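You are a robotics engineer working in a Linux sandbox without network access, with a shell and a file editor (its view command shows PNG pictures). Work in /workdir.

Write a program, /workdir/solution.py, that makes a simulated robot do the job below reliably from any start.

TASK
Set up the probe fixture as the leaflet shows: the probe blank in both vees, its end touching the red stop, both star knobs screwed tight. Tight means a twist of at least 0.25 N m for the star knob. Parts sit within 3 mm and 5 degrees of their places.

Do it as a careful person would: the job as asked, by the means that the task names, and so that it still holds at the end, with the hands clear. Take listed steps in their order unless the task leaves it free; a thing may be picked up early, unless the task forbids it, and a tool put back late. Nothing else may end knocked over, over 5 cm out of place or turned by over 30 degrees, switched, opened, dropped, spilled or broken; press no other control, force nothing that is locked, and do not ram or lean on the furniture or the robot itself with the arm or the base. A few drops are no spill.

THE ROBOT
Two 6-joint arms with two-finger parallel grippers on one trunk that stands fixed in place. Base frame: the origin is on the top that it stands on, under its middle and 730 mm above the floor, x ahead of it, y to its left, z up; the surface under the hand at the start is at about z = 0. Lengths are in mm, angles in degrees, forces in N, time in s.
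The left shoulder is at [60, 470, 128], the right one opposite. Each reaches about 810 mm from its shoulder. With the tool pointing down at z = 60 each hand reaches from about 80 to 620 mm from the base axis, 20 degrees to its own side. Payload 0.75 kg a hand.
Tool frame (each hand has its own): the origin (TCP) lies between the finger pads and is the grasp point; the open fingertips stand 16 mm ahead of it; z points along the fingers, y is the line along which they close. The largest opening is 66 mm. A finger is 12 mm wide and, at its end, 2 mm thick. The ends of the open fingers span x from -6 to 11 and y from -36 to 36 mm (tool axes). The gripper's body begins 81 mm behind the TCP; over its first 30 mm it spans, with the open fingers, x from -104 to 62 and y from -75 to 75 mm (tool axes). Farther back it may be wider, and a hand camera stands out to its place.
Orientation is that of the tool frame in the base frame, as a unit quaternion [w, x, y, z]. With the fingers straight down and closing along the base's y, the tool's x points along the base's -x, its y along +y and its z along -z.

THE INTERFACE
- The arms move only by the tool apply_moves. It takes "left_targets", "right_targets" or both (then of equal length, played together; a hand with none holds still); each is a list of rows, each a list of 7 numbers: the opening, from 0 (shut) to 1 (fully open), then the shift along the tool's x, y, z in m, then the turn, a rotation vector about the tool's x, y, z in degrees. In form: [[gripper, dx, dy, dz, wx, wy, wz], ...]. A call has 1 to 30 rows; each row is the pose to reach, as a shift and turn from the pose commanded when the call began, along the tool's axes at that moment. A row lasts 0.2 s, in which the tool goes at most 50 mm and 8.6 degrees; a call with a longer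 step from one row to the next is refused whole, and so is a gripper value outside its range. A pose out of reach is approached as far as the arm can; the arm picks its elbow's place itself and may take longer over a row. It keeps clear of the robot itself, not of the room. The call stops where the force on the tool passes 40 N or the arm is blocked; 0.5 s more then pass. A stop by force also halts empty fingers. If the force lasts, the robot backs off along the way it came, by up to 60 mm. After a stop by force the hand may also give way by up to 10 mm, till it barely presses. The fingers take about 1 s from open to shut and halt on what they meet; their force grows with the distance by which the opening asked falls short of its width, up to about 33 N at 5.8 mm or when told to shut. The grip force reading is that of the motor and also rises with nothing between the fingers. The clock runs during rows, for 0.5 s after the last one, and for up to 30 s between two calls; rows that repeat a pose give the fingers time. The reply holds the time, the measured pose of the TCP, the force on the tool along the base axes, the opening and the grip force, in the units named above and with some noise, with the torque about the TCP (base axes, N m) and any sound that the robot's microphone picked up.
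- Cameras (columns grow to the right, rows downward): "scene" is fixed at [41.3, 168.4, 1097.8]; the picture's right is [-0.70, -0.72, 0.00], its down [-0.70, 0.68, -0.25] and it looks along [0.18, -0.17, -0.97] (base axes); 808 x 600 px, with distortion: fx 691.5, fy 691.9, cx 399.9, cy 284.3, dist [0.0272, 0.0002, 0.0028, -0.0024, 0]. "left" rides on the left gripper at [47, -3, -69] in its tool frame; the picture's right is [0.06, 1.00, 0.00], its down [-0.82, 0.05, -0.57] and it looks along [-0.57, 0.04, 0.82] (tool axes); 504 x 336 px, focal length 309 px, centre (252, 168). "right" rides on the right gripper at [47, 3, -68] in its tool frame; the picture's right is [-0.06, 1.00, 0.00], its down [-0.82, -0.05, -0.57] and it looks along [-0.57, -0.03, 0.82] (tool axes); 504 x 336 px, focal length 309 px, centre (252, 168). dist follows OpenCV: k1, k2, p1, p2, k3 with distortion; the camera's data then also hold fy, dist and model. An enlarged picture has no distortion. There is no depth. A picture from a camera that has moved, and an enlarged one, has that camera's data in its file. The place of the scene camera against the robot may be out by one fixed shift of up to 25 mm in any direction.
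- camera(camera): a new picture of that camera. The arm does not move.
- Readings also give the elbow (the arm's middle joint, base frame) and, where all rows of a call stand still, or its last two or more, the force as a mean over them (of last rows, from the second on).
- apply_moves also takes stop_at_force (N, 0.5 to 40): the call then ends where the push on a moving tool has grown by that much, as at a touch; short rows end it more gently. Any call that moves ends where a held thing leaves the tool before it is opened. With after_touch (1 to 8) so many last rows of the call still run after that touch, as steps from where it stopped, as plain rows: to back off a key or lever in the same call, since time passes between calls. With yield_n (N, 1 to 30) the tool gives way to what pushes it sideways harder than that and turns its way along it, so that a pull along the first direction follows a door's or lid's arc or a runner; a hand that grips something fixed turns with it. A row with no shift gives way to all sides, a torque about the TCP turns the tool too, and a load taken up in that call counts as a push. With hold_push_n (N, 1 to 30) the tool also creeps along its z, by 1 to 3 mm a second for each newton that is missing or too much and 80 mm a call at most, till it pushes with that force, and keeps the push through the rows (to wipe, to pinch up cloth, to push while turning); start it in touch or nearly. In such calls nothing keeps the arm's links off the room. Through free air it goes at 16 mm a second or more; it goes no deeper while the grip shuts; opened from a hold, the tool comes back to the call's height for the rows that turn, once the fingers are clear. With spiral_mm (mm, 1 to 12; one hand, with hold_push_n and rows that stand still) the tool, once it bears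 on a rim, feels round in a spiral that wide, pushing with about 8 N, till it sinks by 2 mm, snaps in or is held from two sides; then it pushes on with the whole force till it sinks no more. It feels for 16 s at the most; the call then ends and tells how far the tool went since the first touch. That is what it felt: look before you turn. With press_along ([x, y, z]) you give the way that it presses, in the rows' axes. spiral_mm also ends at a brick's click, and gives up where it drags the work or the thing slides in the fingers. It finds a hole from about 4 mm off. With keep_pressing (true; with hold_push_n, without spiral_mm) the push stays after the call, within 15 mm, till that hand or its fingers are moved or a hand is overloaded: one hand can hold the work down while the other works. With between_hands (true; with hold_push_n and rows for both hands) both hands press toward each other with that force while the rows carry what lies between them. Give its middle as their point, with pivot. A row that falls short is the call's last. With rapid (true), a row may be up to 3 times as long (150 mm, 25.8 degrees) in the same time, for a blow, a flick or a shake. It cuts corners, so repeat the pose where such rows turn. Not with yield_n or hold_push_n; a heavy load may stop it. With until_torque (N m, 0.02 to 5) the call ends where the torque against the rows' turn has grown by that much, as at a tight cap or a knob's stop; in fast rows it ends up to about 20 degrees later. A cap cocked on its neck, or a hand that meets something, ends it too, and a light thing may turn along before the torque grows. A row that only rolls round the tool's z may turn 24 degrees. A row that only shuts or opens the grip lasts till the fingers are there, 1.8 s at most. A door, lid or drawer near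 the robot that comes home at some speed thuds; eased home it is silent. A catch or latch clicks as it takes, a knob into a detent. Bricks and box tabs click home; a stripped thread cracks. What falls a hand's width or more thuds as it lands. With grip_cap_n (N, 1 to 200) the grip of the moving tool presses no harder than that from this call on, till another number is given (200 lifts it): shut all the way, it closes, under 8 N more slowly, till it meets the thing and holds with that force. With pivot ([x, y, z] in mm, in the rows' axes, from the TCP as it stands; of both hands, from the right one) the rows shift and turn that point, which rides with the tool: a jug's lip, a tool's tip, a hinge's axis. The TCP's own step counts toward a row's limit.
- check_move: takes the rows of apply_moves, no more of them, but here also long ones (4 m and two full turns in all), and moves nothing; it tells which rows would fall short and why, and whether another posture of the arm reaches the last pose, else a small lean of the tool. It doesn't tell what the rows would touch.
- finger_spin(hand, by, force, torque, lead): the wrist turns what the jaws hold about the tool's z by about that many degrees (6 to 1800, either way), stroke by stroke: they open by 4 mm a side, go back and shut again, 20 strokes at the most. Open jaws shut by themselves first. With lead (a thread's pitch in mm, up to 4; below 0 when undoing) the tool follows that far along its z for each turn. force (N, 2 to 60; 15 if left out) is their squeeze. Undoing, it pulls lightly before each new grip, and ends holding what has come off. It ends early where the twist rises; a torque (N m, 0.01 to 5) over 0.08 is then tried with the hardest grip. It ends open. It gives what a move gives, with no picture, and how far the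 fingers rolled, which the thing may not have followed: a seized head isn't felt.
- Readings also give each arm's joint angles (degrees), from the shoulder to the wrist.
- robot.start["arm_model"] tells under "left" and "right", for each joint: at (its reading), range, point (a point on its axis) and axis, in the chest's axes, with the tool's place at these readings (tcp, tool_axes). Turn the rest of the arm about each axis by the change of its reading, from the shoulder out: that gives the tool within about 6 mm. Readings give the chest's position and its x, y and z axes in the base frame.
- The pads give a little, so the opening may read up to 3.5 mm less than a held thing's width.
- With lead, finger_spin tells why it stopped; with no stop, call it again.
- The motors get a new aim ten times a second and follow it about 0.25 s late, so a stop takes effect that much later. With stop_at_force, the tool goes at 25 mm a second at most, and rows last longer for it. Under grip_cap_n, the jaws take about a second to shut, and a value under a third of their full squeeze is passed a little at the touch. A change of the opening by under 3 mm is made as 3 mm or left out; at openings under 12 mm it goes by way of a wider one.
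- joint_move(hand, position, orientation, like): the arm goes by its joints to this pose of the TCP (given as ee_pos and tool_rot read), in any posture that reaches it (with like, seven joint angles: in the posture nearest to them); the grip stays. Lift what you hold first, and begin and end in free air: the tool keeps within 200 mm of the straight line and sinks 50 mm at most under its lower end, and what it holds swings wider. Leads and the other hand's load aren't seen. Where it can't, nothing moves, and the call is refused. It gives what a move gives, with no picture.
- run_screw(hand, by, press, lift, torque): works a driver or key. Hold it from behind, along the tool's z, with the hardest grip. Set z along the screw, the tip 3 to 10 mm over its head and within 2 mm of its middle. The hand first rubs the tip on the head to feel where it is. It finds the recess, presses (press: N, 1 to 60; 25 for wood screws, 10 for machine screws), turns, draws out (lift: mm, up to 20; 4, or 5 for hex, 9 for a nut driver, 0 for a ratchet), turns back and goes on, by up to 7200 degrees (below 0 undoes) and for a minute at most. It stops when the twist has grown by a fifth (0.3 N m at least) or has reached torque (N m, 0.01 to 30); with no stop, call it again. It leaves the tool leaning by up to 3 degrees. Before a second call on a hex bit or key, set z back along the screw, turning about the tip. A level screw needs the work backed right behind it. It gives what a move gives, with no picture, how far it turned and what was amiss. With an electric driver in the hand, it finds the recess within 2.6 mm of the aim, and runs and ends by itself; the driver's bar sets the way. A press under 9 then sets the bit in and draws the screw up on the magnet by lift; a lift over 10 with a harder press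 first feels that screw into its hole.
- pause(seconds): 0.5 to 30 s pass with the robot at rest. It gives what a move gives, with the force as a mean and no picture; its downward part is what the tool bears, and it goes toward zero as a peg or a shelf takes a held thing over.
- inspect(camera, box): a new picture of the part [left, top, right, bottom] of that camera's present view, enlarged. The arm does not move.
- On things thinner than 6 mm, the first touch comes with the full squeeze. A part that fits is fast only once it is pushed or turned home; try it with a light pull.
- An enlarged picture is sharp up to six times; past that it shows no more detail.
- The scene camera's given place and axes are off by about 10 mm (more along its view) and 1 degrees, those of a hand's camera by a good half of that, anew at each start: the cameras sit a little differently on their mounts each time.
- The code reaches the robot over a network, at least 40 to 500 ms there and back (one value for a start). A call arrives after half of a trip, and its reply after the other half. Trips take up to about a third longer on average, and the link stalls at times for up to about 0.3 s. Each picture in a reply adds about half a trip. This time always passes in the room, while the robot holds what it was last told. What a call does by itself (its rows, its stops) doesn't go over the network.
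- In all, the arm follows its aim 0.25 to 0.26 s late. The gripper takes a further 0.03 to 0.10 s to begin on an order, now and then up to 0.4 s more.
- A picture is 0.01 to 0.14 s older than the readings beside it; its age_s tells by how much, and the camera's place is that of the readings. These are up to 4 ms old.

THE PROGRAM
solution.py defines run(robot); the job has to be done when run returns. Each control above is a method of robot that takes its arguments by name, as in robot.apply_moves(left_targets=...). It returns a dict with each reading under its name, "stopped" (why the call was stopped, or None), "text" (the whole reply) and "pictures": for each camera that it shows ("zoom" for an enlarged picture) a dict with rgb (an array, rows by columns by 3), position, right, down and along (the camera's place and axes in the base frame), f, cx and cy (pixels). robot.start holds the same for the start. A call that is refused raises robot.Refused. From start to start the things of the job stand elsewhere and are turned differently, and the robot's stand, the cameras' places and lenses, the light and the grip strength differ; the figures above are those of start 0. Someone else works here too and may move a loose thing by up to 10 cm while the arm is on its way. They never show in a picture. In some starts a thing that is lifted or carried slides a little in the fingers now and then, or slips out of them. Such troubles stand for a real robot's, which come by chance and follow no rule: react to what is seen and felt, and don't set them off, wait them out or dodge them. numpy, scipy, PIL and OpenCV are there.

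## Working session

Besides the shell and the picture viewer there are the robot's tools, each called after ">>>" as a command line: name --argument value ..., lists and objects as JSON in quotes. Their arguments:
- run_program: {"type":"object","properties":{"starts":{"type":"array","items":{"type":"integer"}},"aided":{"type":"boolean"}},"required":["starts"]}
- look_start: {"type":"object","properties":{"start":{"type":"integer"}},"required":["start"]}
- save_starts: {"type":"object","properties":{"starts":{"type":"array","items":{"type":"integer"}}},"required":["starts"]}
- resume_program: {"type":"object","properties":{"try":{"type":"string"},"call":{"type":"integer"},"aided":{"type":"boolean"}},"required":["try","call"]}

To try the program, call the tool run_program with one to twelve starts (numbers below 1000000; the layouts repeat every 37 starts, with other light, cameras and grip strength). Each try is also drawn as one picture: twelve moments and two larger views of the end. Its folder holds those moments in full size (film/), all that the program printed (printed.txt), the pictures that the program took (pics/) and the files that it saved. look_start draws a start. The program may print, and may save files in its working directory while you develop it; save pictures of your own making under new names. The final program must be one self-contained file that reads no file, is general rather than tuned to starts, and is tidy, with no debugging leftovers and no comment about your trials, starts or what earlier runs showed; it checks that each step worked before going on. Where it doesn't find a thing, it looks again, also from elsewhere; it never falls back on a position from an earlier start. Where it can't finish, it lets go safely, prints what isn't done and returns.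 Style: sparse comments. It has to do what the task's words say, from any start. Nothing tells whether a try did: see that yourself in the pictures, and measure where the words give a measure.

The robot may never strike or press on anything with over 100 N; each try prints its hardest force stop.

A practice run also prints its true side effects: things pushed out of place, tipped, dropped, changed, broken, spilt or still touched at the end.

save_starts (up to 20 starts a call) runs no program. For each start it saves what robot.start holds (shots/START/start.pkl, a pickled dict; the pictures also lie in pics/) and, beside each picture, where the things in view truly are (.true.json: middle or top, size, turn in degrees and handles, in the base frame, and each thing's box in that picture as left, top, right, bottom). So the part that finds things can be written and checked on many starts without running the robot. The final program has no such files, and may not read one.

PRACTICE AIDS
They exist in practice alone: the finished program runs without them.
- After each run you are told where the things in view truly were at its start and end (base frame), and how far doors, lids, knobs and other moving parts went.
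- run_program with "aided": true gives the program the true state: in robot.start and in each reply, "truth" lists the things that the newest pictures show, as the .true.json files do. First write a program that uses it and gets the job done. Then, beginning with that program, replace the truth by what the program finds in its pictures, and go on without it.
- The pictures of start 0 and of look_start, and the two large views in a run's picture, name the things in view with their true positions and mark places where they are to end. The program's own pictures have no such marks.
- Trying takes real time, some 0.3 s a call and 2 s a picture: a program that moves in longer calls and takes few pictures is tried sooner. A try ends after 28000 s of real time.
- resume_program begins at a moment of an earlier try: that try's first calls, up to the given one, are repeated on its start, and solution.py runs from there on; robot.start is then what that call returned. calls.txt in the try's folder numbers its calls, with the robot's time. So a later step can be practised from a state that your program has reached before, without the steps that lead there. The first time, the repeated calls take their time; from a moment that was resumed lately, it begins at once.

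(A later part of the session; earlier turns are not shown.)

>>> run_program --starts '[32,8,12,13,15,17,19,20,23,24,27,33]' --aided true

```text
start 32: the program ran to its end; ended at 1765 s after 1013 calls; force stops 0; side effects: none; picture: runs/020_start32/film.png
truly, at the start (base frame, mm): tooling plate middle [249.0, -27.0, 37.0], turned 124.0 degrees; dowel pin middle [246.0, 370.0, 24.0], turned -10.0 degrees; dowel pin middle [84.0, 364.0, 15.0], turned -94.0 degrees; dowel pin middle [245.0, 240.0, 24.0], turned -90.0 degrees; dowel pin middle [287.0, 198.0, 24.0], turned -132.0 degrees; dowelled vee block middle [443.0, 344.0, 20.0], turned 59.0 degrees; heel post middle [321.0, -227.0, 22.0], turned 166.0 degrees; strap clamp middle [287.0, -273.0, 15.0], turned -89.0 degrees; thick washer middle [240.0, -423.0, 19.0], turned -89.0 degrees; dowelled vee block middle [304.0, 379.0, 20.0], turned -118.0 degrees; heel post middle [373.0, -442.0, 31.0], turned -73.0 degrees; strap clamp middle [212.0, -334.0, 15.0], turned 125.0 degrees; thick washer middle [241.0, -463.0, 19.0], turned -89.0 degrees; end stop middle [425.0, -460.0, 31.0], turned 107.0 degrees; height setter middle [496.0, -248.0, 17.0], turned 112.0 degrees; probe blank middle [395.0, 265.0, 31.0], turned -90.0 degrees
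truly, at the end (base frame, mm): tooling plate middle [249.0, -27.0, 37.0], turned 124.0 degrees; dowel pin middle [256.0, 38.0, 23.0], turned -43.0 degrees; dowelled vee block middle [242.0, 28.0, 33.0], turned -56.0 degrees; heel post middle [181.0, -12.0, 32.0], turned 178.0 degrees; strap clamp middle [210.0, 7.0, 51.0], turned 124.0 degrees; thick washer middle [262.0, -77.0, 58.0], turned -28.0 degrees; dowelled vee block middle [298.0, -54.0, 33.0], turned 124.0 degrees; heel post middle [237.0, -95.0, 32.0], turned -32.0 degrees; strap clamp middle [266.0, -75.0, 51.0], turned 124.0 degrees; thick washer middle [207.0, 5.0, 58.0], turned -39.0 degrees; end stop middle [208.0, 79.0, 32.0], turned -158.0 degrees; height setter middle [283.0, -131.0, 27.0], turned 41.0 degrees; probe blank middle [269.0, -13.0, 43.0], turned -56.0 degrees; star knob middle [207.0, 5.0, 73.0], turned 161.0 degrees; star knob middle [263.0, -78.0, 73.0], turned -138.0 degrees; black hose middle [311.0, 447.0, 4.0]
The probe fixture is set up.
t 1765 cpu 284 MB 355 ['215 the left arm fell short', '231 the left arm fell short', '258 the left arm fell short', '311 the left arm fell short', '719 the right arm was stopped: stopped in row 7 (right hand): th']

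start 8: the program ran to its end; ended at 1620 s after 955 calls; force stops 0; side effects: none; picture: runs/020_start8/film.png
truly, at the start (base frame, mm): tooling plate middle [309.0, 124.0, 37.0], turned -14.0 degrees; dowel pin middle [206.0, 408.0, 24.0], turned 35.0 degrees; dowel pin middle [245.0, 340.0, 24.0], turned -90.0 degrees; dowel pin middle [276.0, 285.0, 24.0], turned -36.0 degrees; dowelled vee block middle [454.0, 299.0, 18.0], turned -110.0 degrees; heel post middle [441.0, -134.0, 31.0], turned -120.0 degrees; strap clamp middle [223.0, -147.0, 15.0], turned -30.0 degrees; thick washer middle [237.0, -315.0, 19.0], turned -90.0 degrees; dowelled vee block middle [330.0, 261.0, 20.0], turned 19.0 degrees; heel post middle [346.0, -190.0, 31.0], turned -25.0 degrees; strap clamp middle [226.0, -231.0, 15.0], turned 69.0 degrees; thick washer middle [237.0, -355.0, 19.0], turned -90.0 degrees; end stop middle [443.0, -225.0, 31.0], turned -69.0 degrees; height setter middle [337.0, -148.0, 26.0], turned -108.0 degrees; probe blank middle [395.0, 365.0, 31.0], turned -90.0 degrees; star knob middle [434.0, -371.0, 22.0], turned -73.0 degrees
truly, at the end (base frame, mm): tooling plate middle [309.0, 124.0, 37.0], turned -14.0 degrees; dowel pin middle [347.0, 71.0, 23.0], turned 38.0 degrees; dowel pin middle [250.0, 96.0, 23.0], turned -113.0 degrees; dowelled vee block middle [351.0, 88.0, 33.0], turned 166.0 degrees; heel post middle [272.0, 183.0, 32.0], turned -101.0 degrees; strap clamp middle [264.0, 149.0, 51.0], turned -14.0 degrees; dowelled vee block middle [254.0, 112.0, 33.0], turned -14.0 degrees; heel post middle [369.0, 159.0, 32.0], turned 150.0 degrees; strap clamp middle [361.0, 125.0, 51.0], turned -12.0 degrees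; end stop middle [410.0, 73.0, 32.0], turned -47.0 degrees; height setter middle [214.0, 179.0, 27.0], turned -120.0 degrees; probe blank middle [303.0, 100.0, 43.0], turned -14.0 degrees; star knob middle [265.0, 153.0, 73.0], turned -33.0 degrees; star knob middle [362.0, 128.0, 73.0], turned -156.0 degrees; vee block board middle [315.0, 365.0, 17.0], turned -90.0 degrees; black hose middle [311.0, 547.0, 4.0]
The probe fixture is set up.
t 1620 cpu 205 MB 283 ['642 the right arm was stopped: stopped in row 8 (right hand): th']

start 12: the program ran to its end; ended at 1515 s after 814 calls; force stops 0; side effects: none; picture: runs/020_start12/film.png
truly, at the start (base frame, mm): tooling plate middle [254.0, 104.0, 37.0], turned 28.0 degrees; dowel pin middle [281.0, 475.0, 24.0], turned 49.0 degrees; dowel pin middle [209.0, 482.0, 24.0], turned 95.0 degrees; dowelled vee block middle [456.0, 409.0, 18.0], turned 155.0 degrees; heel post middle [456.0, -229.0, 11.0], turned 99.0 degrees; strap clamp middle [261.0, -118.0, 13.0], turned 4.0 degrees; thick washer middle [237.0, -315.0, 19.0], turned -90.0 degrees; dowelled vee block middle [330.0, 377.0, 20.0], turned 143.0 degrees; heel post middle [451.0, -305.0, 22.0], turned 173.0 degrees; strap clamp middle [286.0, -220.0, 15.0], turned -90.0 degrees; thick washer middle [237.0, -355.0, 19.0], turned -90.0 degrees; end stop middle [338.0, -148.0, 31.0], turned 117.0 degrees; height setter middle [370.0, -320.0, 26.0], turned 179.0 degrees; probe blank middle [397.0, 379.0, 31.0], turned -89.0 degrees; star knob middle [423.0, -135.0, 22.0], turned -1.0 degrees; star knob middle [353.0, -372.0, 22.0], turned -113.0 degrees
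truly, at the end (base frame, mm): tooling plate middle [254.0, 104.0, 37.0], turned 28.0 degrees; dowel pin middle [318.0, 90.0, 23.0], turned -40.0 degrees; dowelled vee block middle [221.0, 58.0, 33.0], turned 28.0 degrees; heel post middle [276.0, 170.0, 32.0], turned 19.0 degrees; strap clamp middle [204.0, 93.0, 51.0], turned 30.0 degrees; dowelled vee block middle [310.0, 105.0, 33.0], turned 28.0 degrees; heel post middle [187.0, 123.0, 32.0], turned -110.0 degrees; strap clamp middle [292.0, 139.0, 51.0], turned 27.0 degrees; thick washer middle [202.0, 95.0, 58.0], turned 177.0 degrees; end stop middle [363.0, 134.0, 32.0], turned 110.0 degrees; height setter middle [147.0, 81.0, 27.0], turned -141.0 degrees; probe blank middle [267.0, 82.0, 43.0], turned -152.0 degrees; star knob middle [202.0, 96.0, 73.0], turned -77.0 degrees; star knob middle [290.0, 143.0, 72.0], turned -145.0 degrees; vee block board middle [317.0, 378.0, 17.0], turned -89.0 degrees; black hose middle [311.0, 547.0, 4.0]
The probe fixture is set up.
t 1515 cpu 192 MB 287 []

start 13: the program ran to its end; ended at 1566 s after 919 calls; force stops 0; side effects: none; picture: runs/020_start13/film.png
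truly, at the start (base frame, mm): tooling plate middle [280.0, 90.0, 37.0], turned 39.0 degrees; dowel pin middle [241.0, 251.0, 24.0], turned -32.0 degrees; dowelled vee block middle [349.0, 438.0, 20.0], turned 116.0 degrees; heel post middle [452.0, -189.0, 22.0], turned 62.0 degrees; strap clamp middle [212.0, -117.0, 12.0], turned -37.0 degrees; thick washer middle [237.0, -315.0, 19.0], turned -90.0 degrees; dowelled vee block middle [315.0, 295.0, 20.0], turned -22.0 degrees; heel post middle [356.0, -176.0, 31.0], turned 4.0 degrees; strap clamp middle [286.0, -220.0, 15.0], turned -90.0 degrees; thick washer middle [237.0, -355.0, 19.0], turned -90.0 degrees; end stop middle [321.0, -334.0, 31.0], turned 70.0 degrees; height setter middle [376.0, -379.0, 26.0], turned -87.0 degrees; probe blank middle [395.0, 365.0, 31.0], turned -90.0 degrees; star knob middle [364.0, -279.0, 22.0], turned 91.0 degrees; star knob middle [428.0, -378.0, 22.0], turned -155.0 degrees; clamp board middle [315.0, -255.0, 12.0], turned -90.0 degrees
truly, at the end (base frame, mm): tooling plate middle [280.0, 90.0, 37.0], turned 39.0 degrees; dowel pin middle [345.0, 89.0, 23.0], turned -41.0 degrees; dowelled vee block middle [335.0, 102.0, 33.0], turned 39.0 degrees; heel post middle [211.0, 96.0, 32.0], turned -152.0 degrees; strap clamp middle [233.0, 69.0, 51.0], turned 39.0 degrees; dowelled vee block middle [257.0, 39.0, 33.0], turned 39.0 degrees; heel post middle [289.0, 159.0, 32.0], turned 56.0 degrees; strap clamp middle [311.0, 131.0, 51.0], turned 39.0 degrees; end stop middle [381.0, 140.0, 32.0], turned 74.0 degrees; height setter middle [180.0, 47.0, 27.0], turned -29.0 degrees; probe blank middle [296.0, 71.0, 43.0], turned -141.0 degrees; star knob middle [308.0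, 135.0, 73.0], turned 116.0 degrees; star knob middle [231.0, 72.0, 73.0], turned -147.0 degrees; vee block board middle [315.0, 365.0, 17.0], turned -90.0 degrees; black hose middle [311.0, 547.0, 4.0]; black plug middle [205.0, 529.0, 7.0], turned 90.0 degrees
The probe fixture is set up.
t 1566 cpu 199 MB 286 ['430 the heel post is no longer where it was', '595 the left arm was stopped: stopped in row 8 (left hand): the ']

start 15: the program ran to its end; ended at 1445 s after 870 calls; force stops 0; side effects: none; picture: runs/020_start15/film.png
truly, at the start (base frame, mm): tooling plate middle [256.0, 1.0, 37.0], turned -156.0 degrees; dowel pin middle [285.0, 487.0, 24.0], turned -126.0 degrees; dowel pin middle [213.0, 458.0, 24.0], turned -145.0 degrees; dowel pin middle [286.0, 287.0, 24.0], turned 65.0 degrees; dowel pin middle [288.0, 225.0, 4.0], turned 10.0 degrees; dowelled vee block middle [346.0, 449.0, 20.0], turned 31.0 degrees; heel post middle [371.0, -143.0, 31.0], turned -97.0 degrees; strap clamp middle [292.0, -141.0, 15.0], turned 96.0 degrees; thick washer middle [237.0, -315.0, 19.0], turned -90.0 degrees; dowelled vee block middle [453.0, 344.0, 18.0], turned -98.0 degrees; heel post middle [248.0, -275.0, 31.0], turned -33.0 degrees; strap clamp middle [286.0, -220.0, 15.0], turned -90.0 degrees; thick washer middle [237.0, -355.0, 19.0], turned -90.0 degrees; end stop middle [402.0, -366.0, 31.0], turned 176.0 degrees; height setter middle [378.0, -235.0, 26.0], turned 68.0 degrees; probe blank middle [395.0, 365.0, 31.0], turned -90.0 degrees
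truly, at the end (base frame, mm): tooling plate middle [256.0, 1.0, 37.0], turned -156.0 degrees; dowel pin middle [193.0, 19.0, 23.0], turned 152.0 degrees; dowelled vee block middle [292.0, 44.0, 33.0], turned 24.0 degrees; strap clamp middle [307.0, 10.0, 51.0], turned -156.0 degrees; thick washer middle [217.0, -35.0, 58.0], turned -7.0 degrees; dowelled vee block middle [200.0, 4.0, 33.0], turned -156.0 degrees; heel post middle [321.0, -22.0, 32.0], turned 19.0 degrees; strap clamp middle [215.0, -31.0, 51.0], turned -156.0 degrees; end stop middle [145.0, -21.0, 32.0], turned 143.0 degrees; height setter middle [364.0, 16.0, 27.0], turned 87.0 degrees; probe blank middle [245.0, 23.0, 43.0], turned -156.0 degrees; star knob middle [217.0, -35.0, 73.0], turned -117.0 degrees; star knob middle [309.0, 6.0, 73.0], turned -10.0 degrees; vee block board middle [315.0, 365.0, 17.0], turned -90.0 degrees; black hose middle [311.0, 547.0, 4.0]; black plug middle [205.0, 529.0, 7.0], turned 90.0 degrees
The probe fixture is set up.
t 1445 cpu 217 MB 301 ['278 the fingers did not close on the dowel pin as they should', '519 the probe blank is no longer where it was']

start 17: the program ran to its end; ended at 2374 s after 1225 calls; force stops 0; side effects: none; picture: runs/020_start17/film.png
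truly, at the start (base frame, mm): tooling plate middle [275.0, 104.0, 37.0], turned 12.0 degrees; dowel pin middle [301.0, 484.0, 24.0], turned -173.0 degrees; dowel pin middle [256.0, 414.0, 24.0], turned -28.0 degrees; dowel pin middle [321.0, 241.0, 24.0], turned 87.0 degrees; dowel pin middle [334.0, 357.0, 24.0], turned 64.0 degrees; dowelled vee block middle [377.0, 435.0, 20.0], turned 25.0 degrees; heel post middle [330.0, -346.0, 31.0], turned 6.0 degrees; strap clamp middle [293.0, -201.0, 15.0], turned -107.0 degrees; thick washer middle [287.0, -315.0, 19.0], turned -90.0 degrees; dowelled vee block middle [413.0, 320.0, 20.0], turned 179.0 degrees; heel post middle [450.0, -151.0, 31.0], turned -95.0 degrees; strap clamp middle [291.0, -110.0, 10.0], turned 104.0 degrees; thick washer middle [287.0, -355.0, 19.0], turned -90.0 degrees; height setter middle [417.0, -190.0, 26.0], turned 109.0 degrees; probe blank middle [445.0, 365.0, 31.0], turned -90.0 degrees; star knob middle [504.0, -234.0, 13.0], turned 68.0 degrees
truly, at the end (base frame, mm): tooling plate middle [275.0, 104.0, 37.0], turned 12.0 degrees; dowel pin middle [235.0, 52.0, 23.0], turned 114.0 degrees; dowelled vee block middle [329.0, 90.0, 33.0], turned 12.0 degrees; heel post middle [314.0, 162.0, 32.0], turned -151.0 degrees; strap clamp middle [224.0, 107.0, 51.0], turned 14.0 degrees; thick washer middle [223.0, 110.0, 58.0], turned 74.0 degrees; dowelled vee block middle [232.0, 69.0, 33.0], turned 12.0 degrees; heel post middle [216.0, 140.0, 32.0], turned -29.0 degrees; strap clamp middle [322.0, 127.0, 51.0], turned 12.0 degrees; thick washer middle [246.0, 99.0, 33.0], turned -32.0 degrees; end stop middle [388.0, 103.0, 32.0], turned 133.0 degrees; height setter middle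 [166.0, 111.0, 27.0], turned 157.0 degrees; probe blank middle [281.0, 79.0, 43.0], turned 12.0 degrees; star knob middle [504.0, -234.0, 13.0], turned 68.0 degrees; star knob middle [410.0, -369.0, 22.0], turned -12.0 degrees; vee block board middle [365.0, 365.0, 17.0], turned -90.0 degrees
Stopped: no way was found to bring the washer to its place. Not done: washer 2 of 2, star knob 1 of 2, star knob 2 of 2.
t 2374 cpu 467 MB 339 ['576 the strap clamp is no longer where it was', '661 the strap clamp would not go in', '855 no way was found to bring the washer to its place', '888 no way was found to bring the washer to its place', '895 no way was found to bring the washer to its place', '1012 no way was found to bring the washer to its place']

start 19: the program ran to its end; ended at 1555 s after 819 calls; force stops 0; side effects: none; picture: runs/020_start19/film.png
truly, at the start (base frame, mm): tooling plate middle [368.0, 50.0, 37.0], turned -49.0 degrees; dowelled vee block middle [363.0, 457.0, 20.0], turned 171.0 degrees; heel post middle [332.0, -373.0, 22.0], turned -14.0 degrees; strap clamp middle [341.0, -150.0, 15.0], turned -93.0 degrees; thick washer middle [284.0, -298.0, 19.0], turned -93.0 degrees; dowelled vee block middle [348.0, 285.0, 20.0], turned 7.0 degrees; heel post middle [337.0, -250.0, 31.0], turned 66.0 degrees; strap clamp middle [294.0, -201.0, 15.0], turned 71.0 degrees; thick washer middle [282.0, -337.0, 19.0], turned -93.0 degrees; end stop middle [476.0, -367.0, 31.0], turned 13.0 degrees; height setter middle [540.0, -228.0, 12.0], turned 98.0 degrees; probe blank middle [445.0, 365.0, 31.0], turned -90.0 degrees; star knob middle [397.0, -256.0, 22.0], turned 8.0 degrees; star knob middle [404.0, -324.0, 22.0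], turned 171.0 degrees; clamp board middle [365.0, -242.0, 12.0], turned -93.0 degrees; probe fixture leaflet middle [616.0, 7.0, 133.0], turned -90.0 degrees
truly, at the end (base frame, mm): tooling plate middle [368.0, 50.0, 37.0], turned -49.0 degrees; dowelled vee block middle [316.0, 71.0, 33.0], turned -49.0 degrees; heel post middle [371.0, 119.0, 32.0], turned -38.0 degrees; strap clamp middle [345.0, 96.0, 51.0], turned -47.0 degrees; thick washer middle [413.0, 23.0, 58.0], turned -123.0 degrees; dowelled vee block middle [382.0, -4.0, 33.0], turned -49.0 degrees; heel post middle [437.0, 44.0, 32.0], turned 69.0 degrees; strap clamp middle [411.0, 21.0, 51.0], turned -48.0 degrees; thick washer middle [348.0, 99.0, 58.0], turned -118.0 degrees; end stop middle [421.0, -50.0, 32.0], turned 53.0 degrees; height setter middle [322.0, 149.0, 27.0], turned -36.0 degrees; probe blank middle [350.0, 33.0, 43.0], turned -49.0 degrees; star knob middle [348.0, 99.0, 73.0], turned 12.0 degrees; star knob middle [414.0, 23.0, 73.0], turned 156.0 degrees; vee block board middle [365.0, 365.0, 17.0], turned -90.0 degrees; black plug middle [256.0, 529.0, 7.0], turned 90.0 degrees
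The probe fixture is set up.
t 1555 cpu 224 MB 357 ['315 no way was found to bring the height setter to its place']

start 20: the program ran to its end; ended at 1755 s after 902 calls; force stops 0; side effects: none; picture: runs/020_start20/film.png
truly, at the start (base frame, mm): tooling plate middle [301.0, 17.0, 37.0], turned 38.0 degrees; dowel pin middle [327.0, 175.0, 4.0], turned -176.0 degrees; dowel pin middle [307.0, 217.0, 24.0], turned 132.0 degrees; dowelled vee block middle [394.0, 378.0, 20.0], turned -138.0 degrees; heel post middle [468.0, -192.0, 31.0], turned 147.0 degrees; strap clamp middle [262.0, -171.0, 13.0], turned -152.0 degrees; thick washer middle [287.0, -365.0, 19.0], turned -90.0 degrees; dowelled vee block middle [403.0, 250.0, 20.0], turned -89.0 degrees; heel post middle [423.0, -334.0, 31.0], turned -164.0 degrees; strap clamp middle [278.0, -267.0, 15.0], turned -107.0 degrees; thick washer middle [287.0, -405.0, 19.0], turned -90.0 degrees; end stop middle [501.0, -260.0, 22.0], turned 44.0 degrees; height setter middle [433.0, -429.0, 26.0], turned -63.0 degrees; probe blank middle [445.0, 315.0, 31.0], turned -90.0 degrees; star knob middle [513.0, -330.0, 15.0], turned 99.0 degrees; star knob middle [340.0, -336.0, 22.0], turned -48.0 degrees
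truly, at the end (base frame, mm): tooling plate middle [301.0, 17.0, 37.0], turned 38.0 degrees; dowel pin middle [366.0, 15.0, 23.0], turned -163.0 degrees; dowelled vee block middle [356.0, 28.0, 33.0], turned -142.0 degrees; heel post middle [311.0, 86.0, 32.0], turned -112.0 degrees; strap clamp middle [333.0, 58.0, 51.0], turned 38.0 degrees; thick washer middle [330.0, 61.0, 58.0], turned 150.0 degrees; dowelled vee block middle [277.0, -33.0, 33.0], turned -142.0 degrees; heel post middle [232.0, 24.0, 32.0], turned -93.0 degrees; strap clamp middle [254.0, -3.0, 51.0], turned 38.0 degrees; thick washer middle [251.0, 0.0, 58.0], turned -1.0 degrees; end stop middle [403.0, 65.0, 32.0], turned 70.0 degrees; height setter middle [200.0, -24.0, 27.0], turned -3.0 degrees; probe blank middle [317.0, -2.0, 43.0], turned -142.0 degrees; star knob middle [251.0, 0.0, 73.0], turned -103.0 degrees; star knob middle [330.0, 61.0, 73.0], turned -64.0 degrees; black plug middle [256.0, 479.0, 7.0], turned 90.0 degrees
The probe fixture is set up.
t 1755 cpu 214 MB 284 ['287 the dowel pin cannot be put down as it is held']

start 23: the program ran to its end; ended at 1330 s after 820 calls; force stops 0; side effects: none; picture: runs/020_start23/film.png
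truly, at the start (base frame, mm): tooling plate middle [312.0, -3.0, 37.0], turned -30.0 degrees; dowel pin middle [209.0, 397.0, 24.0], turned 1.0 degrees; dowel pin middle [261.0, 332.0, 24.0], turned -61.0 degrees; dowel pin middle [271.0, 265.0, 24.0], turned -161.0 degrees; dowel pin middle [264.0, 181.0, 24.0], turned 36.0 degrees; dowelled vee block middle [441.0, 285.0, 17.0], turned -165.0 degrees; heel post middle [381.0, -232.0, 31.0], turned 4.0 degrees; strap clamp middle [237.0, -186.0, 15.0], turned -121.0 degrees; thick washer middle [231.0, -349.0, 19.0], turned -96.0 degrees; dowelled vee block middle [320.0, 384.0, 20.0], turned -93.0 degrees; heel post middle [444.0, -272.0, 31.0], turned -164.0 degrees; strap clamp middle [231.0, -271.0, 15.0], turned 27.0 degrees; thick washer middle [227.0, -389.0, 19.0], turned -96.0 degrees; end stop middle [382.0, -288.0, 31.0], turned 27.0 degrees; height setter middle [430.0, -193.0, 26.0], turned -34.0 degrees; probe blank middle [379.0, 292.0, 31.0], turned -94.0 degrees
truly, at the end (base frame, mm): tooling plate middle [312.0, -3.0, 37.0], turned -30.0 degrees; dowelled vee block middle [343.0, -50.0, 33.0], turned 150.0 degrees; heel post middle [292.0, 64.0, 32.0], turned 27.0 degrees; strap clamp middle [275.0, 33.0, 51.0], turned -30.0 degrees; thick washer middle [364.0, -13.0, 58.0], turned 140.0 degrees; dowelled vee block middle [256.0, 0.0, 33.0], turned 150.0 degrees; heel post middle [379.0, 14.0, 32.0], turned -106.0 degrees; strap clamp middle [362.0, -16.0, 51.0], turned -30.0 degrees; thick washer middle [277.0, 36.0, 58.0], turned 30.0 degrees; end stop middle [395.0, -79.0, 32.0], turned 35.0 degrees; height setter middle [235.0, 75.0, 27.0], turned 30.0 degrees; probe blank middle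 [300.0, -26.0, 43.0], turned -30.0 degrees; star knob middle [277.0, 37.0, 73.0], turned 132.0 degrees; star knob middle [364.0, -13.0, 73.0], turned 67.0 degrees; black hose middle [311.0, 497.0, 4.0]; black plug middle [205.0, 479.0, 7.0], turned 90.0 degrees
The probe fixture is set up.
t 1330 cpu 203 MB 287 ['221 the left arm was stopped: stopped in row 6 (left hand): the ']

start 24: the program ran to its end; ended at 2056 s after 1091 calls; force stops 0; side effects: none; picture: runs/020_start24/film.png
truly, at the start (base frame, mm): tooling plate middle [368.0, -77.0, 37.0], turned 136.0 degrees; dowel pin middle [320.0, 311.0, 24.0], turned 159.0 degrees; dowel pin middle [295.0, 290.0, 24.0], turned -90.0 degrees; dowel pin middle [337.0, 240.0, 24.0], turned 41.0 degrees; dowel pin middle [322.0, 131.0, 15.0], turned -116.0 degrees; dowelled vee block middle [370.0, 352.0, 20.0], turned -7.0 degrees; heel post middle [417.0, -243.0, 31.0], turned 19.0 degrees; strap clamp middle [342.0, -267.0, 15.0], turned -91.0 degrees; thick washer middle [291.0, -416.0, 19.0], turned -91.0 degrees; dowelled vee block middle [492.0, 331.0, 20.0], turned -88.0 degrees; heel post middle [530.0, -386.0, 8.0], turned 89.0 degrees; strap clamp middle [263.0, -328.0, 15.0], turned -64.0 degrees; thick washer middle [290.0, -456.0, 19.0], turned -91.0 degrees; end stop middle [480.0, -247.0, 31.0], turned 35.0 degrees; height setter middle [455.0, -488.0, 17.0], turned 22.0 degrees; probe blank middle [445.0, 265.0, 31.0], turned -90.0 degrees
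truly, at the end (base frame, mm): tooling plate middle [368.0, -77.0, 37.0], turned 136.0 degrees; dowel pin middle [361.0, -12.0, 23.0], turned 80.0 degrees; dowel pin middle [433.0, -82.0, 23.0], turned -24.0 degrees; dowel pin middle [410.0, -106.0, 23.0], turned 110.0 degrees; dowelled vee block middle [349.0, -24.0, 33.0], turned -44.0 degrees; heel post middle [370.0, -146.0, 32.0], turned 37.0 degrees; strap clamp middle [323.0, -52.0, 51.0], turned 136.0 degrees; thick washer middle [392.0, -124.0, 58.0], turned -58.0 degrees; dowelled vee block middle [421.0, -94.0, 33.0], turned 136.0 degrees; heel post middle [299.0, -77.0, 32.0], turned 145.0 degrees; strap clamp middle [395.0, -121.0, 51.0], turned 136.0 degrees; thick washer middle [320.0, -54.0, 58.0], turned -100.0 degrees; end stop middle [306.0, 18.0, 32.0], turned 35.0 degrees; height setter middle [423.0, -172.0, 27.0], turned 139.0 degrees; probe blank middle [385.0, -58.0, 43.0], turned 136.0 degrees; star knob middle [392.0, -124.0, 73.0], turned -22.0 degrees
The probe fixture is set up.
t 2056 cpu 260 MB 284 ['192 the left arm was stopped: stopped in row 10 (left hand): the', '383 the right arm was stopped: stopped in row 8 (right hand): th', '830 the right arm was stopped: stopped in row 10 (right hand): t']

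start 27: the program ran to its end; ended at 1343 s after 825 calls; force stops 0; side effects: none; picture: runs/020_start27/film.png
truly, at the start (base frame, mm): tooling plate middle [326.0, 4.0, 37.0], turned 153.0 degrees; dowel pin middle [265.0, 440.0, 24.0], turned -20.0 degrees; dowel pin middle [258.0, 379.0, 24.0], turned 164.0 degrees; dowel pin middle [281.0, 250.0, 24.0], turned 128.0 degrees; dowel pin middle [251.0, 241.0, 13.0], turned -174.0 degrees; dowelled vee block middle [447.0, 352.0, 18.0], turned -52.0 degrees; heel post middle [381.0, -157.0, 31.0], turned 15.0 degrees; strap clamp middle [269.0, -185.0, 15.0], turned -85.0 degrees; thick washer middle [232.0, -338.0, 19.0], turned -85.0 degrees; dowelled vee block middle [328.0, 335.0, 20.0], turned -111.0 degrees; heel post middle [424.0, -233.0, 31.0], turned 40.0 degrees; strap clamp middle [273.0, -239.0, 15.0], turned -85.0 degrees; thick washer middle [235.0, -378.0, 19.0], turned -85.0 degrees; end stop middle [355.0, -232.0, 31.0], turned 158.0 degrees; height setter middle [431.0, -311.0, 26.0], turned 40.0 degrees; probe blank middle [387.0, 368.0, 31.0], turned -85.0 degrees
truly, at the end (base frame, mm): tooling plate middle [326.0, 4.0, 37.0], turned 153.0 degrees; dowel pin middle [300.0, 64.0, 23.0], turned 130.0 degrees; dowel pin middle [389.0, 19.0, 23.0], turned 119.0 degrees; dowelled vee block middle [293.0, 49.0, 33.0], turned 153.0 degrees; heel post middle [259.0, -16.0, 32.0], turned 24.0 degrees; strap clamp middle [365.0, -30.0, 51.0], turned 153.0 degrees; thick washer middle [363.0, -33.0, 58.0], turned 138.0 degrees; dowelled vee block middle [382.0, 4.0, 33.0], turned 153.0 degrees; heel post middle [349.0, -61.0, 32.0], turned 58.0 degrees; strap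 clamp middle [275.0, 15.0, 51.0], turned 153.0 degrees; thick washer middle [273.0, 11.0, 58.0], turned -52.0 degrees; end stop middle [239.0, 76.0, 32.0], turned -165.0 degrees; height setter middle [406.0, -70.0, 27.0], turned 70.0 degrees; probe blank middle [337.0, 27.0, 43.0], turned -27.0 degrees; star knob middle [363.0, -33.0, 73.0], turned -146.0 degrees; star knob middle [274.0, 11.0, 73.0], turned 143.0 degrees
The probe fixture is set up.
t 1343 cpu 186 MB 286 []

start 33: the program ran to its end; ended at 1480 s after 876 calls; force stops 0; side effects: none; picture: runs/020_start33/film.png
truly, at the start (base frame, mm): tooling plate middle [255.0, 78.0, 37.0], turned 117.0 degrees; dowel pin middle [216.0, 449.0, 24.0], turned 127.0 degrees; dowel pin middle [250.0, 466.0, 24.0], turned 141.0 degrees; dowel pin middle [279.0, 358.0, 24.0], turned 76.0 degrees; dowelled vee block middle [456.0, 395.0, 17.0], turned 164.0 degrees; heel post middle [402.0, -71.0, 8.0], turned -172.0 degrees; strap clamp middle [206.0, -145.0, 15.0], turned -66.0 degrees; thick washer middle [236.0, -310.0, 19.0], turned -90.0 degrees; dowelled vee block middle [324.0, 273.0, 20.0], turned 165.0 degrees; heel post middle [310.0, -254.0, 31.0], turned -137.0 degrees; strap clamp middle [285.0, -215.0, 15.0], turned -90.0 degrees; thick washer middle [235.0, -350.0, 19.0], turned -90.0 degrees; end stop middle [359.0, -273.0, 19.0], turned 91.0 degrees; height setter middle [453.0, -233.0, 17.0], turned -55.0 degrees; probe blank middle [395.0, 365.0, 31.0], turned -90.0 degrees; star knob middle [445.0, -389.0, 13.0], turned -57.0 degrees
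truly, at the end (base frame, mm): tooling plate middle [255.0, 78.0, 37.0], turned 117.0 degrees; dowel pin middle [269.0, 142.0, 23.0], turned 84.0 degrees; dowelled vee block middle [255.0, 134.0, 33.0], turned 117.0 degrees; heel post middle [235.0, 12.0, 32.0], turned -146.0 degrees; strap clamp middle [267.0, 28.0, 51.0], turned 117.0 degrees; dowelled vee block middle [300.0, 45.0, 33.0], turned -63.0 degrees; heel post middle [189.0, 101.0, 32.0], turned -115.0 degrees; strap clamp middle [220.0, 116.0, 51.0], turned 117.0 degrees; thick washer middle [217.0, 115.0, 58.0], turned 118.0 degrees; end stop middle [227.0, 187.0, 32.0], turned -6.0 degrees; height setter middle [276.0, -29.0, 27.0], turned -29.0 degrees; probe blank middle [277.0, 90.0, 43.0], turned -63.0 degrees; star knob middle [263.0, 26.0, 73.0], turned -16.0 degrees; star knob middle [217.0, 115.0, 73.0], turned 1.0 degrees; vee block board middle [315.0, 365.0, 17.0], turned -90.0 degrees; black hose middle [311.0, 547.0, 4.0]
The probe fixture is set up.
t 1480 cpu 222 MB 301 []
```

```bash
cd /workdir && for s in 32 8 12 13 15 17 19 20 23 24 27 33; do echo "== $s"; grep -h "MISHAP" runs/020_start$s/log.txt | cut -c1-230 | head -14; echo "missed: $(grep -c missed runs/020_start$s/log.txt)"; done
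```

```text
== 32
215|375 MISHAP the left arm fell short
231|413 MISHAP the left arm fell short
258|481 MISHAP the left arm fell short
311|599 MISHAP the left arm fell short
719|1239 MISHAP the right arm was stopped: stopped in row 7 (right hand): the held thing left the tool; the commanded pose is now the measured one
missed: 2
== 8
642|1049 MISHAP the right arm was stopped: stopped in row 8 (right hand): the held thing left the tool; the commanded pose is now the measured one
missed: 11
== 12
missed: 0
== 13
430|707 MISHAP the heel post is no longer where it was
595|989 MISHAP the left arm was stopped: stopped in row 8 (left hand): the held thing left the tool; the commanded pose is now the measured one
missed: 4
== 15
278|474 MISHAP the fingers did not close on the dowel pin as they should
519|842 MISHAP the probe blank is no longer where it was
missed: 5
== 17
576|953 MISHAP the strap clamp is no longer where it was
661|1084 MISHAP the strap clamp would not go in
855|1417 MISHAP no way was found to bring the washer to its place
888|1504 MISHAP no way was found to bring the washer to its place
895|1522 MISHAP no way was found to bring the washer to its place
1012|1815 MISHAP no way was found to bring the washer to its place
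1019|1832 MISHAP no way was found to bring the washer to its place
1026|1850 MISHAP no way was found to bring the washer to its place
1033|1868 MISHAP no way was found to bring the washer to its place
1040|1886 MISHAP no way was found to bring the washer to its place
1047|1905 MISHAP no way was found to bring the washer to its place
1070|1962 MISHAP no way was found to bring the washer to its place
1089|2013 MISHAP no way was found to bring the washer to its place
1113|2075 MISHAP no way was found to bring the washer to its place
missed: 7
== 19
315|600 MISHAP no way was found to bring the height setter to its place
missed: 1
== 20
287|570 MISHAP the dowel pin cannot be put down as it is held
missed: 4
== 23
221|373 MISHAP the left arm was stopped: stopped in row 6 (left hand): the held thing left the tool; the commanded pose is now the measured one
missed: 0
== 24
192|380 MISHAP the left arm was stopped: stopped in row 10 (left hand): the held thing left the tool; the commanded pose is now the measured one
383|732 MISHAP the right arm was stopped: stopped in row 8 (right hand): the held thing left the tool; the commanded pose is now the measured one
830|1523 MISHAP the right arm was stopped: stopped in row 10 (right hand): the held thing left the tool; the commanded pose is now the measured one
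missed: 4
== 27
missed: 0
== 33
missed: 3
```

View /workdir/runs/020_start17/film.png

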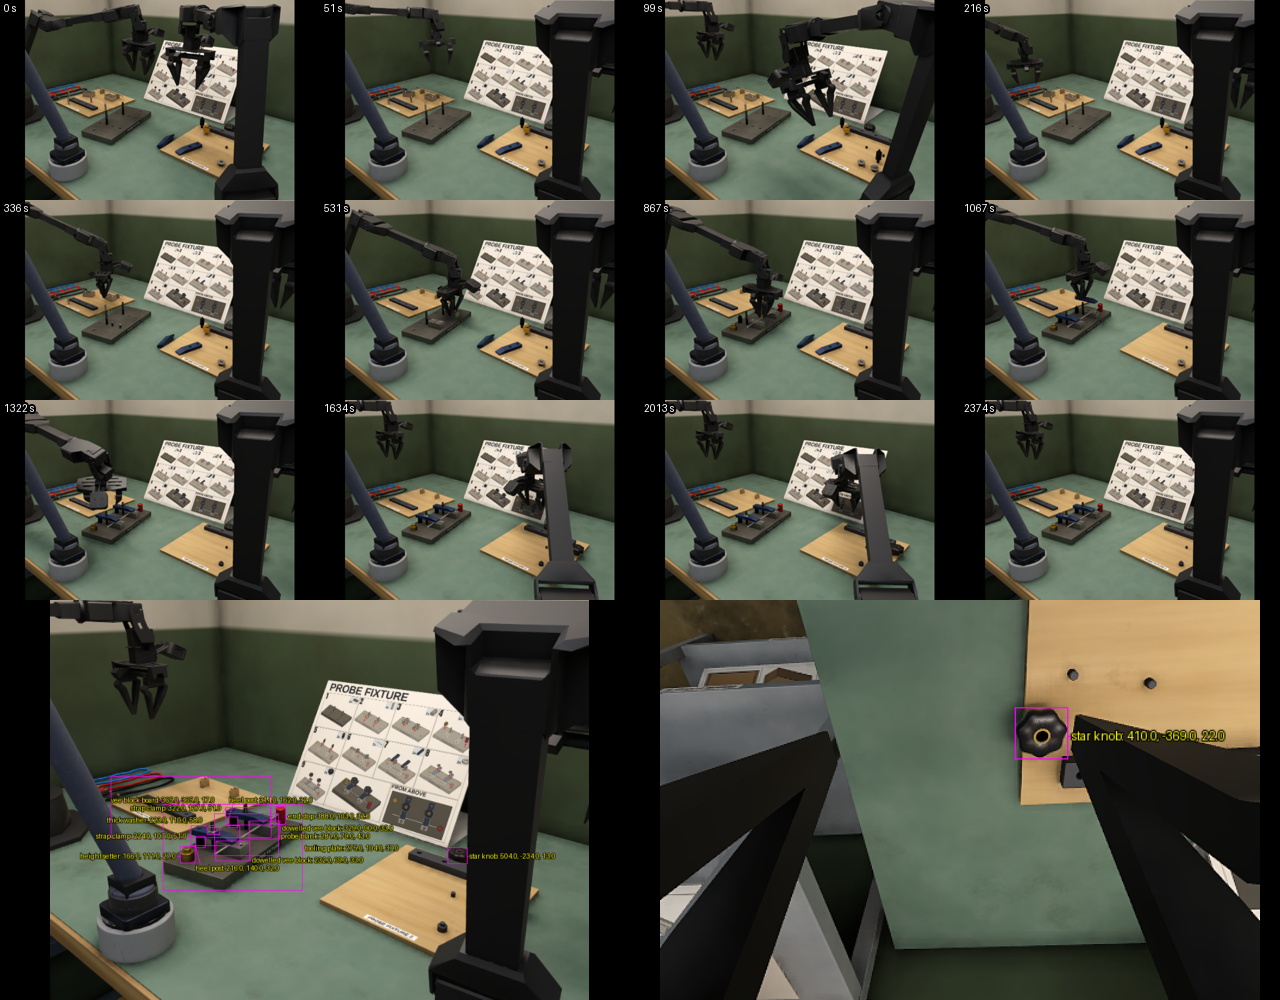

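```bash
cd /workdir && awk -F'|' '$1>=570 && $1<=900' runs/020_start17/log.txt | cut -c1-200 | grep -v "plate agreement" | head -190
```

```text
570|936 examine first strap clamp [ 285.89 -111.13    9.16] tilt 26 score 0.75
572|943 examine strap clamp [ 286.05 -111.08    9.35] moved [ 0.27 -0.13  0.42] tilt 27 score 0.70 T1
572|943 plan strap clamp left cost 3.9 tilts 27 0  [317.24 125.98  45.3 ]
576|953   near 40 [ 0.01 -0.02  0.04] share 0.07
576|953 MISHAP the strap clamp is no longer where it was
582|966 examine first strap clamp [ 286.12 -110.81    8.81] tilt 27 score 0.72
584|973 examine strap clamp [ 286.19 -111.03    9.3 ] moved [ 0.14  0.05 -0.05] tilt 27 score 0.71 T1
584|973 plan strap clamp left cost 3.9 tilts 27 0  [317.24 125.98  45.3 ]
588|982   near 40 [ 0.01 -0.03  0.06] share 0.07
591|985   near 14 [ 0.01 -0.04  0.12] share 0.15
593|988   at grasp [ 0.39 -0.01  0.89] opening 33
594|990   shut w 21.3 off 1.6 [ 0.25 -0.    0.05]
596|992   gauge 0 [0.49 0.49 0.51] [-0.22  0.07 -0.98] [ 0.02 -0.93 -0.03] w 21.3
599|997   gauge 0 [0.47 0.47 0.48] [ 0.23  0.02 -0.31] [-0.    0.27 -0.  ] w 21.3
608|1013 plate [286.08 105.84 371.76] 0.47058823529411764
611|1022   gauge 0 [0.49 0.49 0.49] [-0.16 -0.    0.1 ] [0.01 0.02 0.  ] w 21.3
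613|1026   over [0.13 0.1  0.38]
614|1027   in [ 0.71 -0.69  4.2 ] [-0.9, 0.6, 17.7]
615|1029   in [ 0.86 -0.91  4.17] [-0.7, 0.4, 16.1]
615|1029   missed
619|1032   gauge 0 [0.48 0.48 0.5 ] [-0.09 -0.04  0.09] [0.03 0.   0.05] w 21.3
622|1036   over [ 0.64 -0.6   0.02]
623|1038   in [ 0.8  -1.06  4.11] [-0.4, 1.4, 15.3]
624|1040   in [ 0.97 -1.32  4.1 ] [-0.8, 1.7, 16.2]
624|1040   missed
628|1043   gauge 0 [0.47 0.47 0.48] [-0.02 -0.01  0.02] [ 0.02 -0.    0.  ] w 21.3
631|1047   over [-0.16  0.4  -0.  ]
632|1049   in [ 0.14 -0.09  4.22] [-0.5, 1.4, 15.6]
633|1050   in [ 1.   -1.07  3.91] [-0.8, 1.1, 17.2]
633|1050   missed
637|1054   gauge 0 [0.49 0.49 0.5 ] [-0.01 -0.01  0.02] [0.04 0.09 0.02] w 21.3
640|1058   over [ 0.1  -0.36  0.44]
641|1060   in [ 0.75 -1.11  3.83] [-0.4, 1.5, 14.9]
642|1061   in [ 1.27 -1.73  3.86] [-0.6, 0.6, 17.1]
642|1061   missed
646|1064   gauge 0 [0.5 0.5 0.5] [-0.06 -0.   -0.02] [0.05 0.05 0.02] w 21.3
649|1069   over [0.94 0.   1.1 ]
650|1070   in [ 1.52 -0.8   4.23] [0.3, 1.2, 14.4]
651|1072   in [ 1.64 -0.98  4.17] [1.2, 0.4, 16.3]
651|1072   missed
655|1075   gauge 0 [0.49 0.49 0.49] [-0.03  0.    0.01] [ 0.03 -0.01 -0.02] w 21.3
658|1079   over [-0.45 -0.68 -0.23]
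659|1081   in [ 0.35 -0.76  3.79] [-1.4, -0.1, 14.6]
660|1082   in [ 0.43 -0.78  3.76] [-0.9, 0.0, 15.8]
660|1082   missed
661|1084 MISHAP the strap clamp would not go in
663|1086   gauge 0 [0.48 0.48 0.48] [ 0.18 -0.01 -0.06] [ 0.04 -0.05 -0.01] w 21.3
666|1090   gauge 0 [0.49 0.49 0.5 ] [-0.09 -0.03 -0.4 ] [-0.02 -0.69 -0.08] w 21.3
669|1095   set down 0.8669873531225409 [-1.1, 0.9, 4.0]
676|1107 examine strap clamp [161.63 224.92   5.3 ] moved [  0.03 -15.67  -0.67] tilt 0 score 0.80 T1
676|1107 plan strap clamp left cost 0.0 tilts 0 0  [332.38 128.73  45.3 ]
679|1113   near 40 [0.04 0.01 0.03] share 0.68
682|1116   near 14 [-0.    0.02 -0.06] share 0.76
684|1119   at grasp [ 0.5  -0.22 -0.32] opening 36
685|1121   shut w 21.3 off -0.4 [ 0.07  0.   -0.3 ]
687|1123   gauge 0 [0.79 0.79 0.8 ] [-0.14  0.09  0.26] [-0.12  0.68  0.09] w 21.3
690|1127   gauge 0 [0.82 0.82 0.84] [-0.14  0.02  0.62] [-0.06  0.26  0.09] w 21.3
693|1131   over [-0.55  0.03  0.85]
694|1133   in [ 0.17 -0.49  0.55] [-0.2, -0.7, 0.8]
695|1134   down 0 10 [ 0.03 -0.57  0.51] [1.1, -0.7, 1.0]
696|1136   down 0 5 [ 0.66 -0.44  0.71] [1.3, -0.3, 0.7]
697|1137   down 0 -1 [ 0.8  -0.66  0.89] [0.6, 0.0, 6.0]
698|1137   gauge 0 [0.87 0.87 0.87] [-0.03  0.01 -0.14] [ 0.02  0.08 -0.08] w 21.3
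703|1145   seated strap clamp [ 0.4   0.32 -0.08] tilt 0.4 [0.9  0.9  0.68 0.19 0.29 0.9 ]
708|1156 examine washer [ 280.55 -355.54   18.46] moved [-0.03 -0.3   0.1 ] tilt 0 score 0.71 T16
708|1156 plan washer right cost 2.3 tilts 20 20  [233.65 112.29  56.3 ]
711|1160   near 40 [ 0.01 -0.02 -0.19] share 0.69
714|1163   near 14 [-0.01  0.01 -0.07] share 0.76
716|1166   at grasp [ 0.19 -0.02 -0.01] opening 36
717|1168   shut w 20.6 off 0.0 [-0.15  0.   -0.04]
719|1170   gauge 0 [0.79 0.79 0.79] [ 0.07 -0.    0.39] [-0.07  0.98  0.03] w 20.6
722|1174   gauge 0 [0.75 0.75 0.76] [ 0.21 -0.02 -0.09] [ 0.01  0.3  -0.  ] w 20.6
725|1178   over [-0.42  0.11 -1.59]
726|1180   in [1.11 0.38 2.29] [2.1, 4.5, 0.5]
727|1181   in [ 1.61  0.23 -1.11] [2.4, 0.9, 3.6]
728|1182   down 0 10 [2.31 0.73 0.77] [3.2, 5.0, 1.5]
729|1184   down 0 5 [4.38 0.98 1.14] [3.4, 3.7, 4.3]
730|1185   down 0 -1 [ 6.38 -0.35  2.65] [3.1, -0.8, 3.7]
731|1185   gauge 8 [0.29 0.76 0.76] [ 1.84 -0.15 -0.3 ] [-0.06 -0.64  0.02] w 20.3
736|1193   seated washer [0.48 0.14 5.76] tilt 0.1 [0.1  0.1  0.1  0.08 0.09 0.1 ]
738|1198   seated washer [0.16 0.08 6.  ] tilt 0.2 [0.11 0.11 0.09 0.1  0.11 0.1 ]
743|1210 examine first washer [254.25 107.78  51.57] tilt 109 score 0.18
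745|1217 examine washer [249.28 121.02  62.88] moved [ 8.7  10.88  3.32] tilt 116 score 0.30 T8
755|1238 spot washer 14000 [343.  80.  50.] t28 s0.27 T90;
755|1238 spot washer 14000 [238.  35.  31.] t72 s0.26 T69;
755|1238 spot washer 14000 [354.  83.  51.] t30 s0.22 T100;
755|1238 spot washer 14000 [347. 108.  66.] t30 s0.21 T93;
755|1238 spot washer 14000 [355.  95.  51.] t50 s0.20 T100;
755|1238 spot washer 14000 [351. 107.  56.] t43 s0.19 T96;
755|1238 spot washer 14000 [347.  98.  59.] t34 s0.19 T93;
755|1238 spot washer 14000 [265.  79.  51.] t73 s0.16 T30;
755|1238 spot washer 14000 [349.  76.  43.] t13 s0.16 T95;
755|1238 spot washer 50000 [347.  83.  51.] t27 s0.27 T93;
755|1238 spot washer 50000 [349. 104.  63.] t30 s0.27 T95;
755|1238 spot washer 50000 [341.  73.  42.] t8 s0.25 T88;
755|1238 spot washer 50000 [349.  68.  38.] t8 s0.19 T98;
755|1238 spot washer 50000 [343.  92.  57.] t37 s0.19 T90;
755|1238 spot washer 50000 [250.  54.  42.] t7 s0.19 T48;
755|1238 spot washer 50000 [339.  54.  28.] t54 s0.18 T95;
755|1238 spot washer 50000 [349.  76.  43.] t13 s0.17 T96;
760|1254 examine washer [ 280.84 -315.68   18.53] moved [ 0.13 -0.4   0.06] tilt 0 score 0.74 T16
760|1254 plan washer right cost 2.3 tilts 20 20  [233.69 112.27  56.3 ]
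763|1257   near 40 [ 0.02 -0.01 -0.14] share 0.75
766|1260   near 14 [-0.05  0.02 -0.06] share 0.67
768|1263   at grasp [-0.56 -0.15 -0.78] opening 36
769|1265   shut w 20.6 off -0.6 [-0.06  0.    0.  ]
771|1267   gauge 0 [0.82 0.82 0.83] [-0.31 -0.01  0.56] [-0.2   0.86  0.08] w 20.6
774|1271   gauge 0 [0.79 0.79 0.81] [ 0.12 -0.03  0.04] [-0.14  0.25  0.05] w 20.6
777|1275   over [-0.11 -0.02 -0.66]
778|1277   in [1.22 0.67 1.02] [1.9, 1.5, 3.0]
779|1278   down 0 10 [2.68 0.71 1.19] [2.5, 5.0, 2.3]
780|1279   down 0 5 [4.2  0.98 3.08] [3.7, 2.1, 3.7]
782|1282   down 2.5 5 [ 5.14 -1.04  0.89] [3.6, 2.6, 3.7]
783|1284   down 2.5 -1 [ 6.35 -0.41  4.27] [3.8, 0.4, 3.5]
785|1286   down -2.5 5 [ 4.71 -0.02  1.98] [4.4, 8.2, 0.6]
786|1288   down -2.5 -1 [6.28 0.56 4.14] [3.6, 1.8, 4.4]
788|1290   down 5 -1 [ 6.18 -0.28  4.31] [-0.1, -5.8, 0.5]
790|1293   down -5 -1 [ 6.47 -1.17  3.49] [5.6, 5.4, 2.1]
792|1294   gauge 0 [0.7 0.7 0.7] [-0.09 -0.08  0.3 ] [-0.13  0.09  0.05] w 20.6
797|1301   seated washer [-0.44  0.17  7.97] tilt 0.0 [0.14 0.13 0.12 0.11 0.13 0.1 ]
799|1306   seated washer [-0.3   0.12  8.04] tilt 0.1 [0.14 0.12 0.13 0.13 0.13 0.11]
804|1318 examine first washer [228.48 103.84  70.4 ] tilt 85 score 0.17
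806|1322 examine washer [251.   105.56  59.49] moved [11.02 -5.96 -2.34] tilt 94 score 0.28 T9
816|1347 spot washer 14000 [296. 120.  24.] t0 s0.47 T1;
816|1347 spot washer 14000 [349.  76.  44.] t7 s0.20 T73;
816|1347 spot washer 14000 [250.  57.  49.] t23 s0.19 T48;
816|1347 spot washer 14000 [337.  77.  51.] t27 s0.19 T67;
816|1347 spot washer 14000 [307.  89.  54.] t61 s0.17 T45;
820|1356 examine washer [295.31 120.49  24.02] moved [-0.46  0.05  0.27] tilt 0 score 0.80 T0
820|1356 plan washer left cost 0.8 tilts 0 0  [233.72 112.28  56.3 ]
823|1363   near 40 [-0.01  0.06  0.04] share 0.70
826|1366   near 14 [-0.03  0.08  0.07] share 0.67
828|1369   at grasp [ 0.57 -0.05 -0.17] opening 33
829|1371   shut w 20.6 off -0.1 [-0.14  0.    0.21]
831|1373   gauge 0 [0.69 0.69 0.71] [-0.25 -0.2   0.11] [-0.23  0.81  0.  ] w 20.6
834|1377   gauge 0 [0.75 0.75 0.79] [ 0.46  0.11 -0.78] [-0.04  0.92 -0.  ] w 20.6
837|1381   over [0.63 0.27 0.34]
838|1383   in [0.2  0.1  0.38] [0.8, -0.7, 1.6]
839|1384   down 0 10 [0.55 0.11 0.65] [0.0, 0.2, 2.0]
840|1386   down 0 5 [ 0.14  0.21 -0.38] [0.5, 0.0, 2.1]
841|1387   down 0 -1 [0.39 0.39 1.82] [0.5, 0.2, 11.2]
842|1387   gauge 6 [0.59 0.72 0.72] [-0.89 -0.05  1.26] [ 0.03 -6.55 -0.  ] w 20.6
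847|1395   seated washer [ 0.31 -0.34  0.3 ] tilt 0.3 [0.77 0.69 0.54 0.44 0.27 0.77]
852|1408 examine first washer [ 542.49 -140.68    6.09] tilt 50 score 0.49
855|1417 examine washer [ 541.99 -155.61    6.35] moved [ 6.71 -0.85 -2.32] tilt 51 score 0.46 T292
855|1417 MISHAP no way was found to bring the washer to its place
860|1430 examine first washer [348.93  88.09  60.7 ] tilt 95 score 0.34
862|1434 examine washer [335.99  69.36  52.44] moved [-10.57 -14.07   1.23] tilt 56 score 0.29 T68
867|1448 examine first washer [360.46 101.06  51.09] tilt 58 score 0.30
869|1455 examine washer [360.72 100.94  56.59] moved [11.27 -2.95 -6.88] tilt 59 score 0.24 T69
873|1463 examine first washer [341.23  62.14  22.8 ] tilt 179 score 0.27
875|1469 examine washer [348.28  77.61  40.12] moved [-0.59  1.28 -4.08] tilt 0 score 0.13 T70
879|1479 examine first washer [251.14  59.3   56.75] tilt 126 score 0.31
881|1484 examine washer [236.34  63.82  60.98] moved [-13.97   7.2   12.03] tilt 110 score 0.21 T48
886|1497 examine first washer [ 543.76 -134.7     5.42] tilt 48 score 0.54
888|1504 examine washer [ 542.19 -134.99    7.14] moved [ 3.46 -0.69 -3.5 ] tilt 48 score 0.45 T304
888|1504 MISHAP no way was found to bring the washer to its place
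893|1519 examine first washer [ 542.55 -153.67    7.33] tilt 47 score 0.41
895|1522 examine washer [ 542.83 -153.29    7.17] moved [0.84 2.32 0.82] tilt 46 score 0.48 T294
895|1522 MISHAP no way was found to bring the washer to its place
900|1535 examine first washer [ 542.47 -134.06    8.14] tilt 43 score 0.37
```

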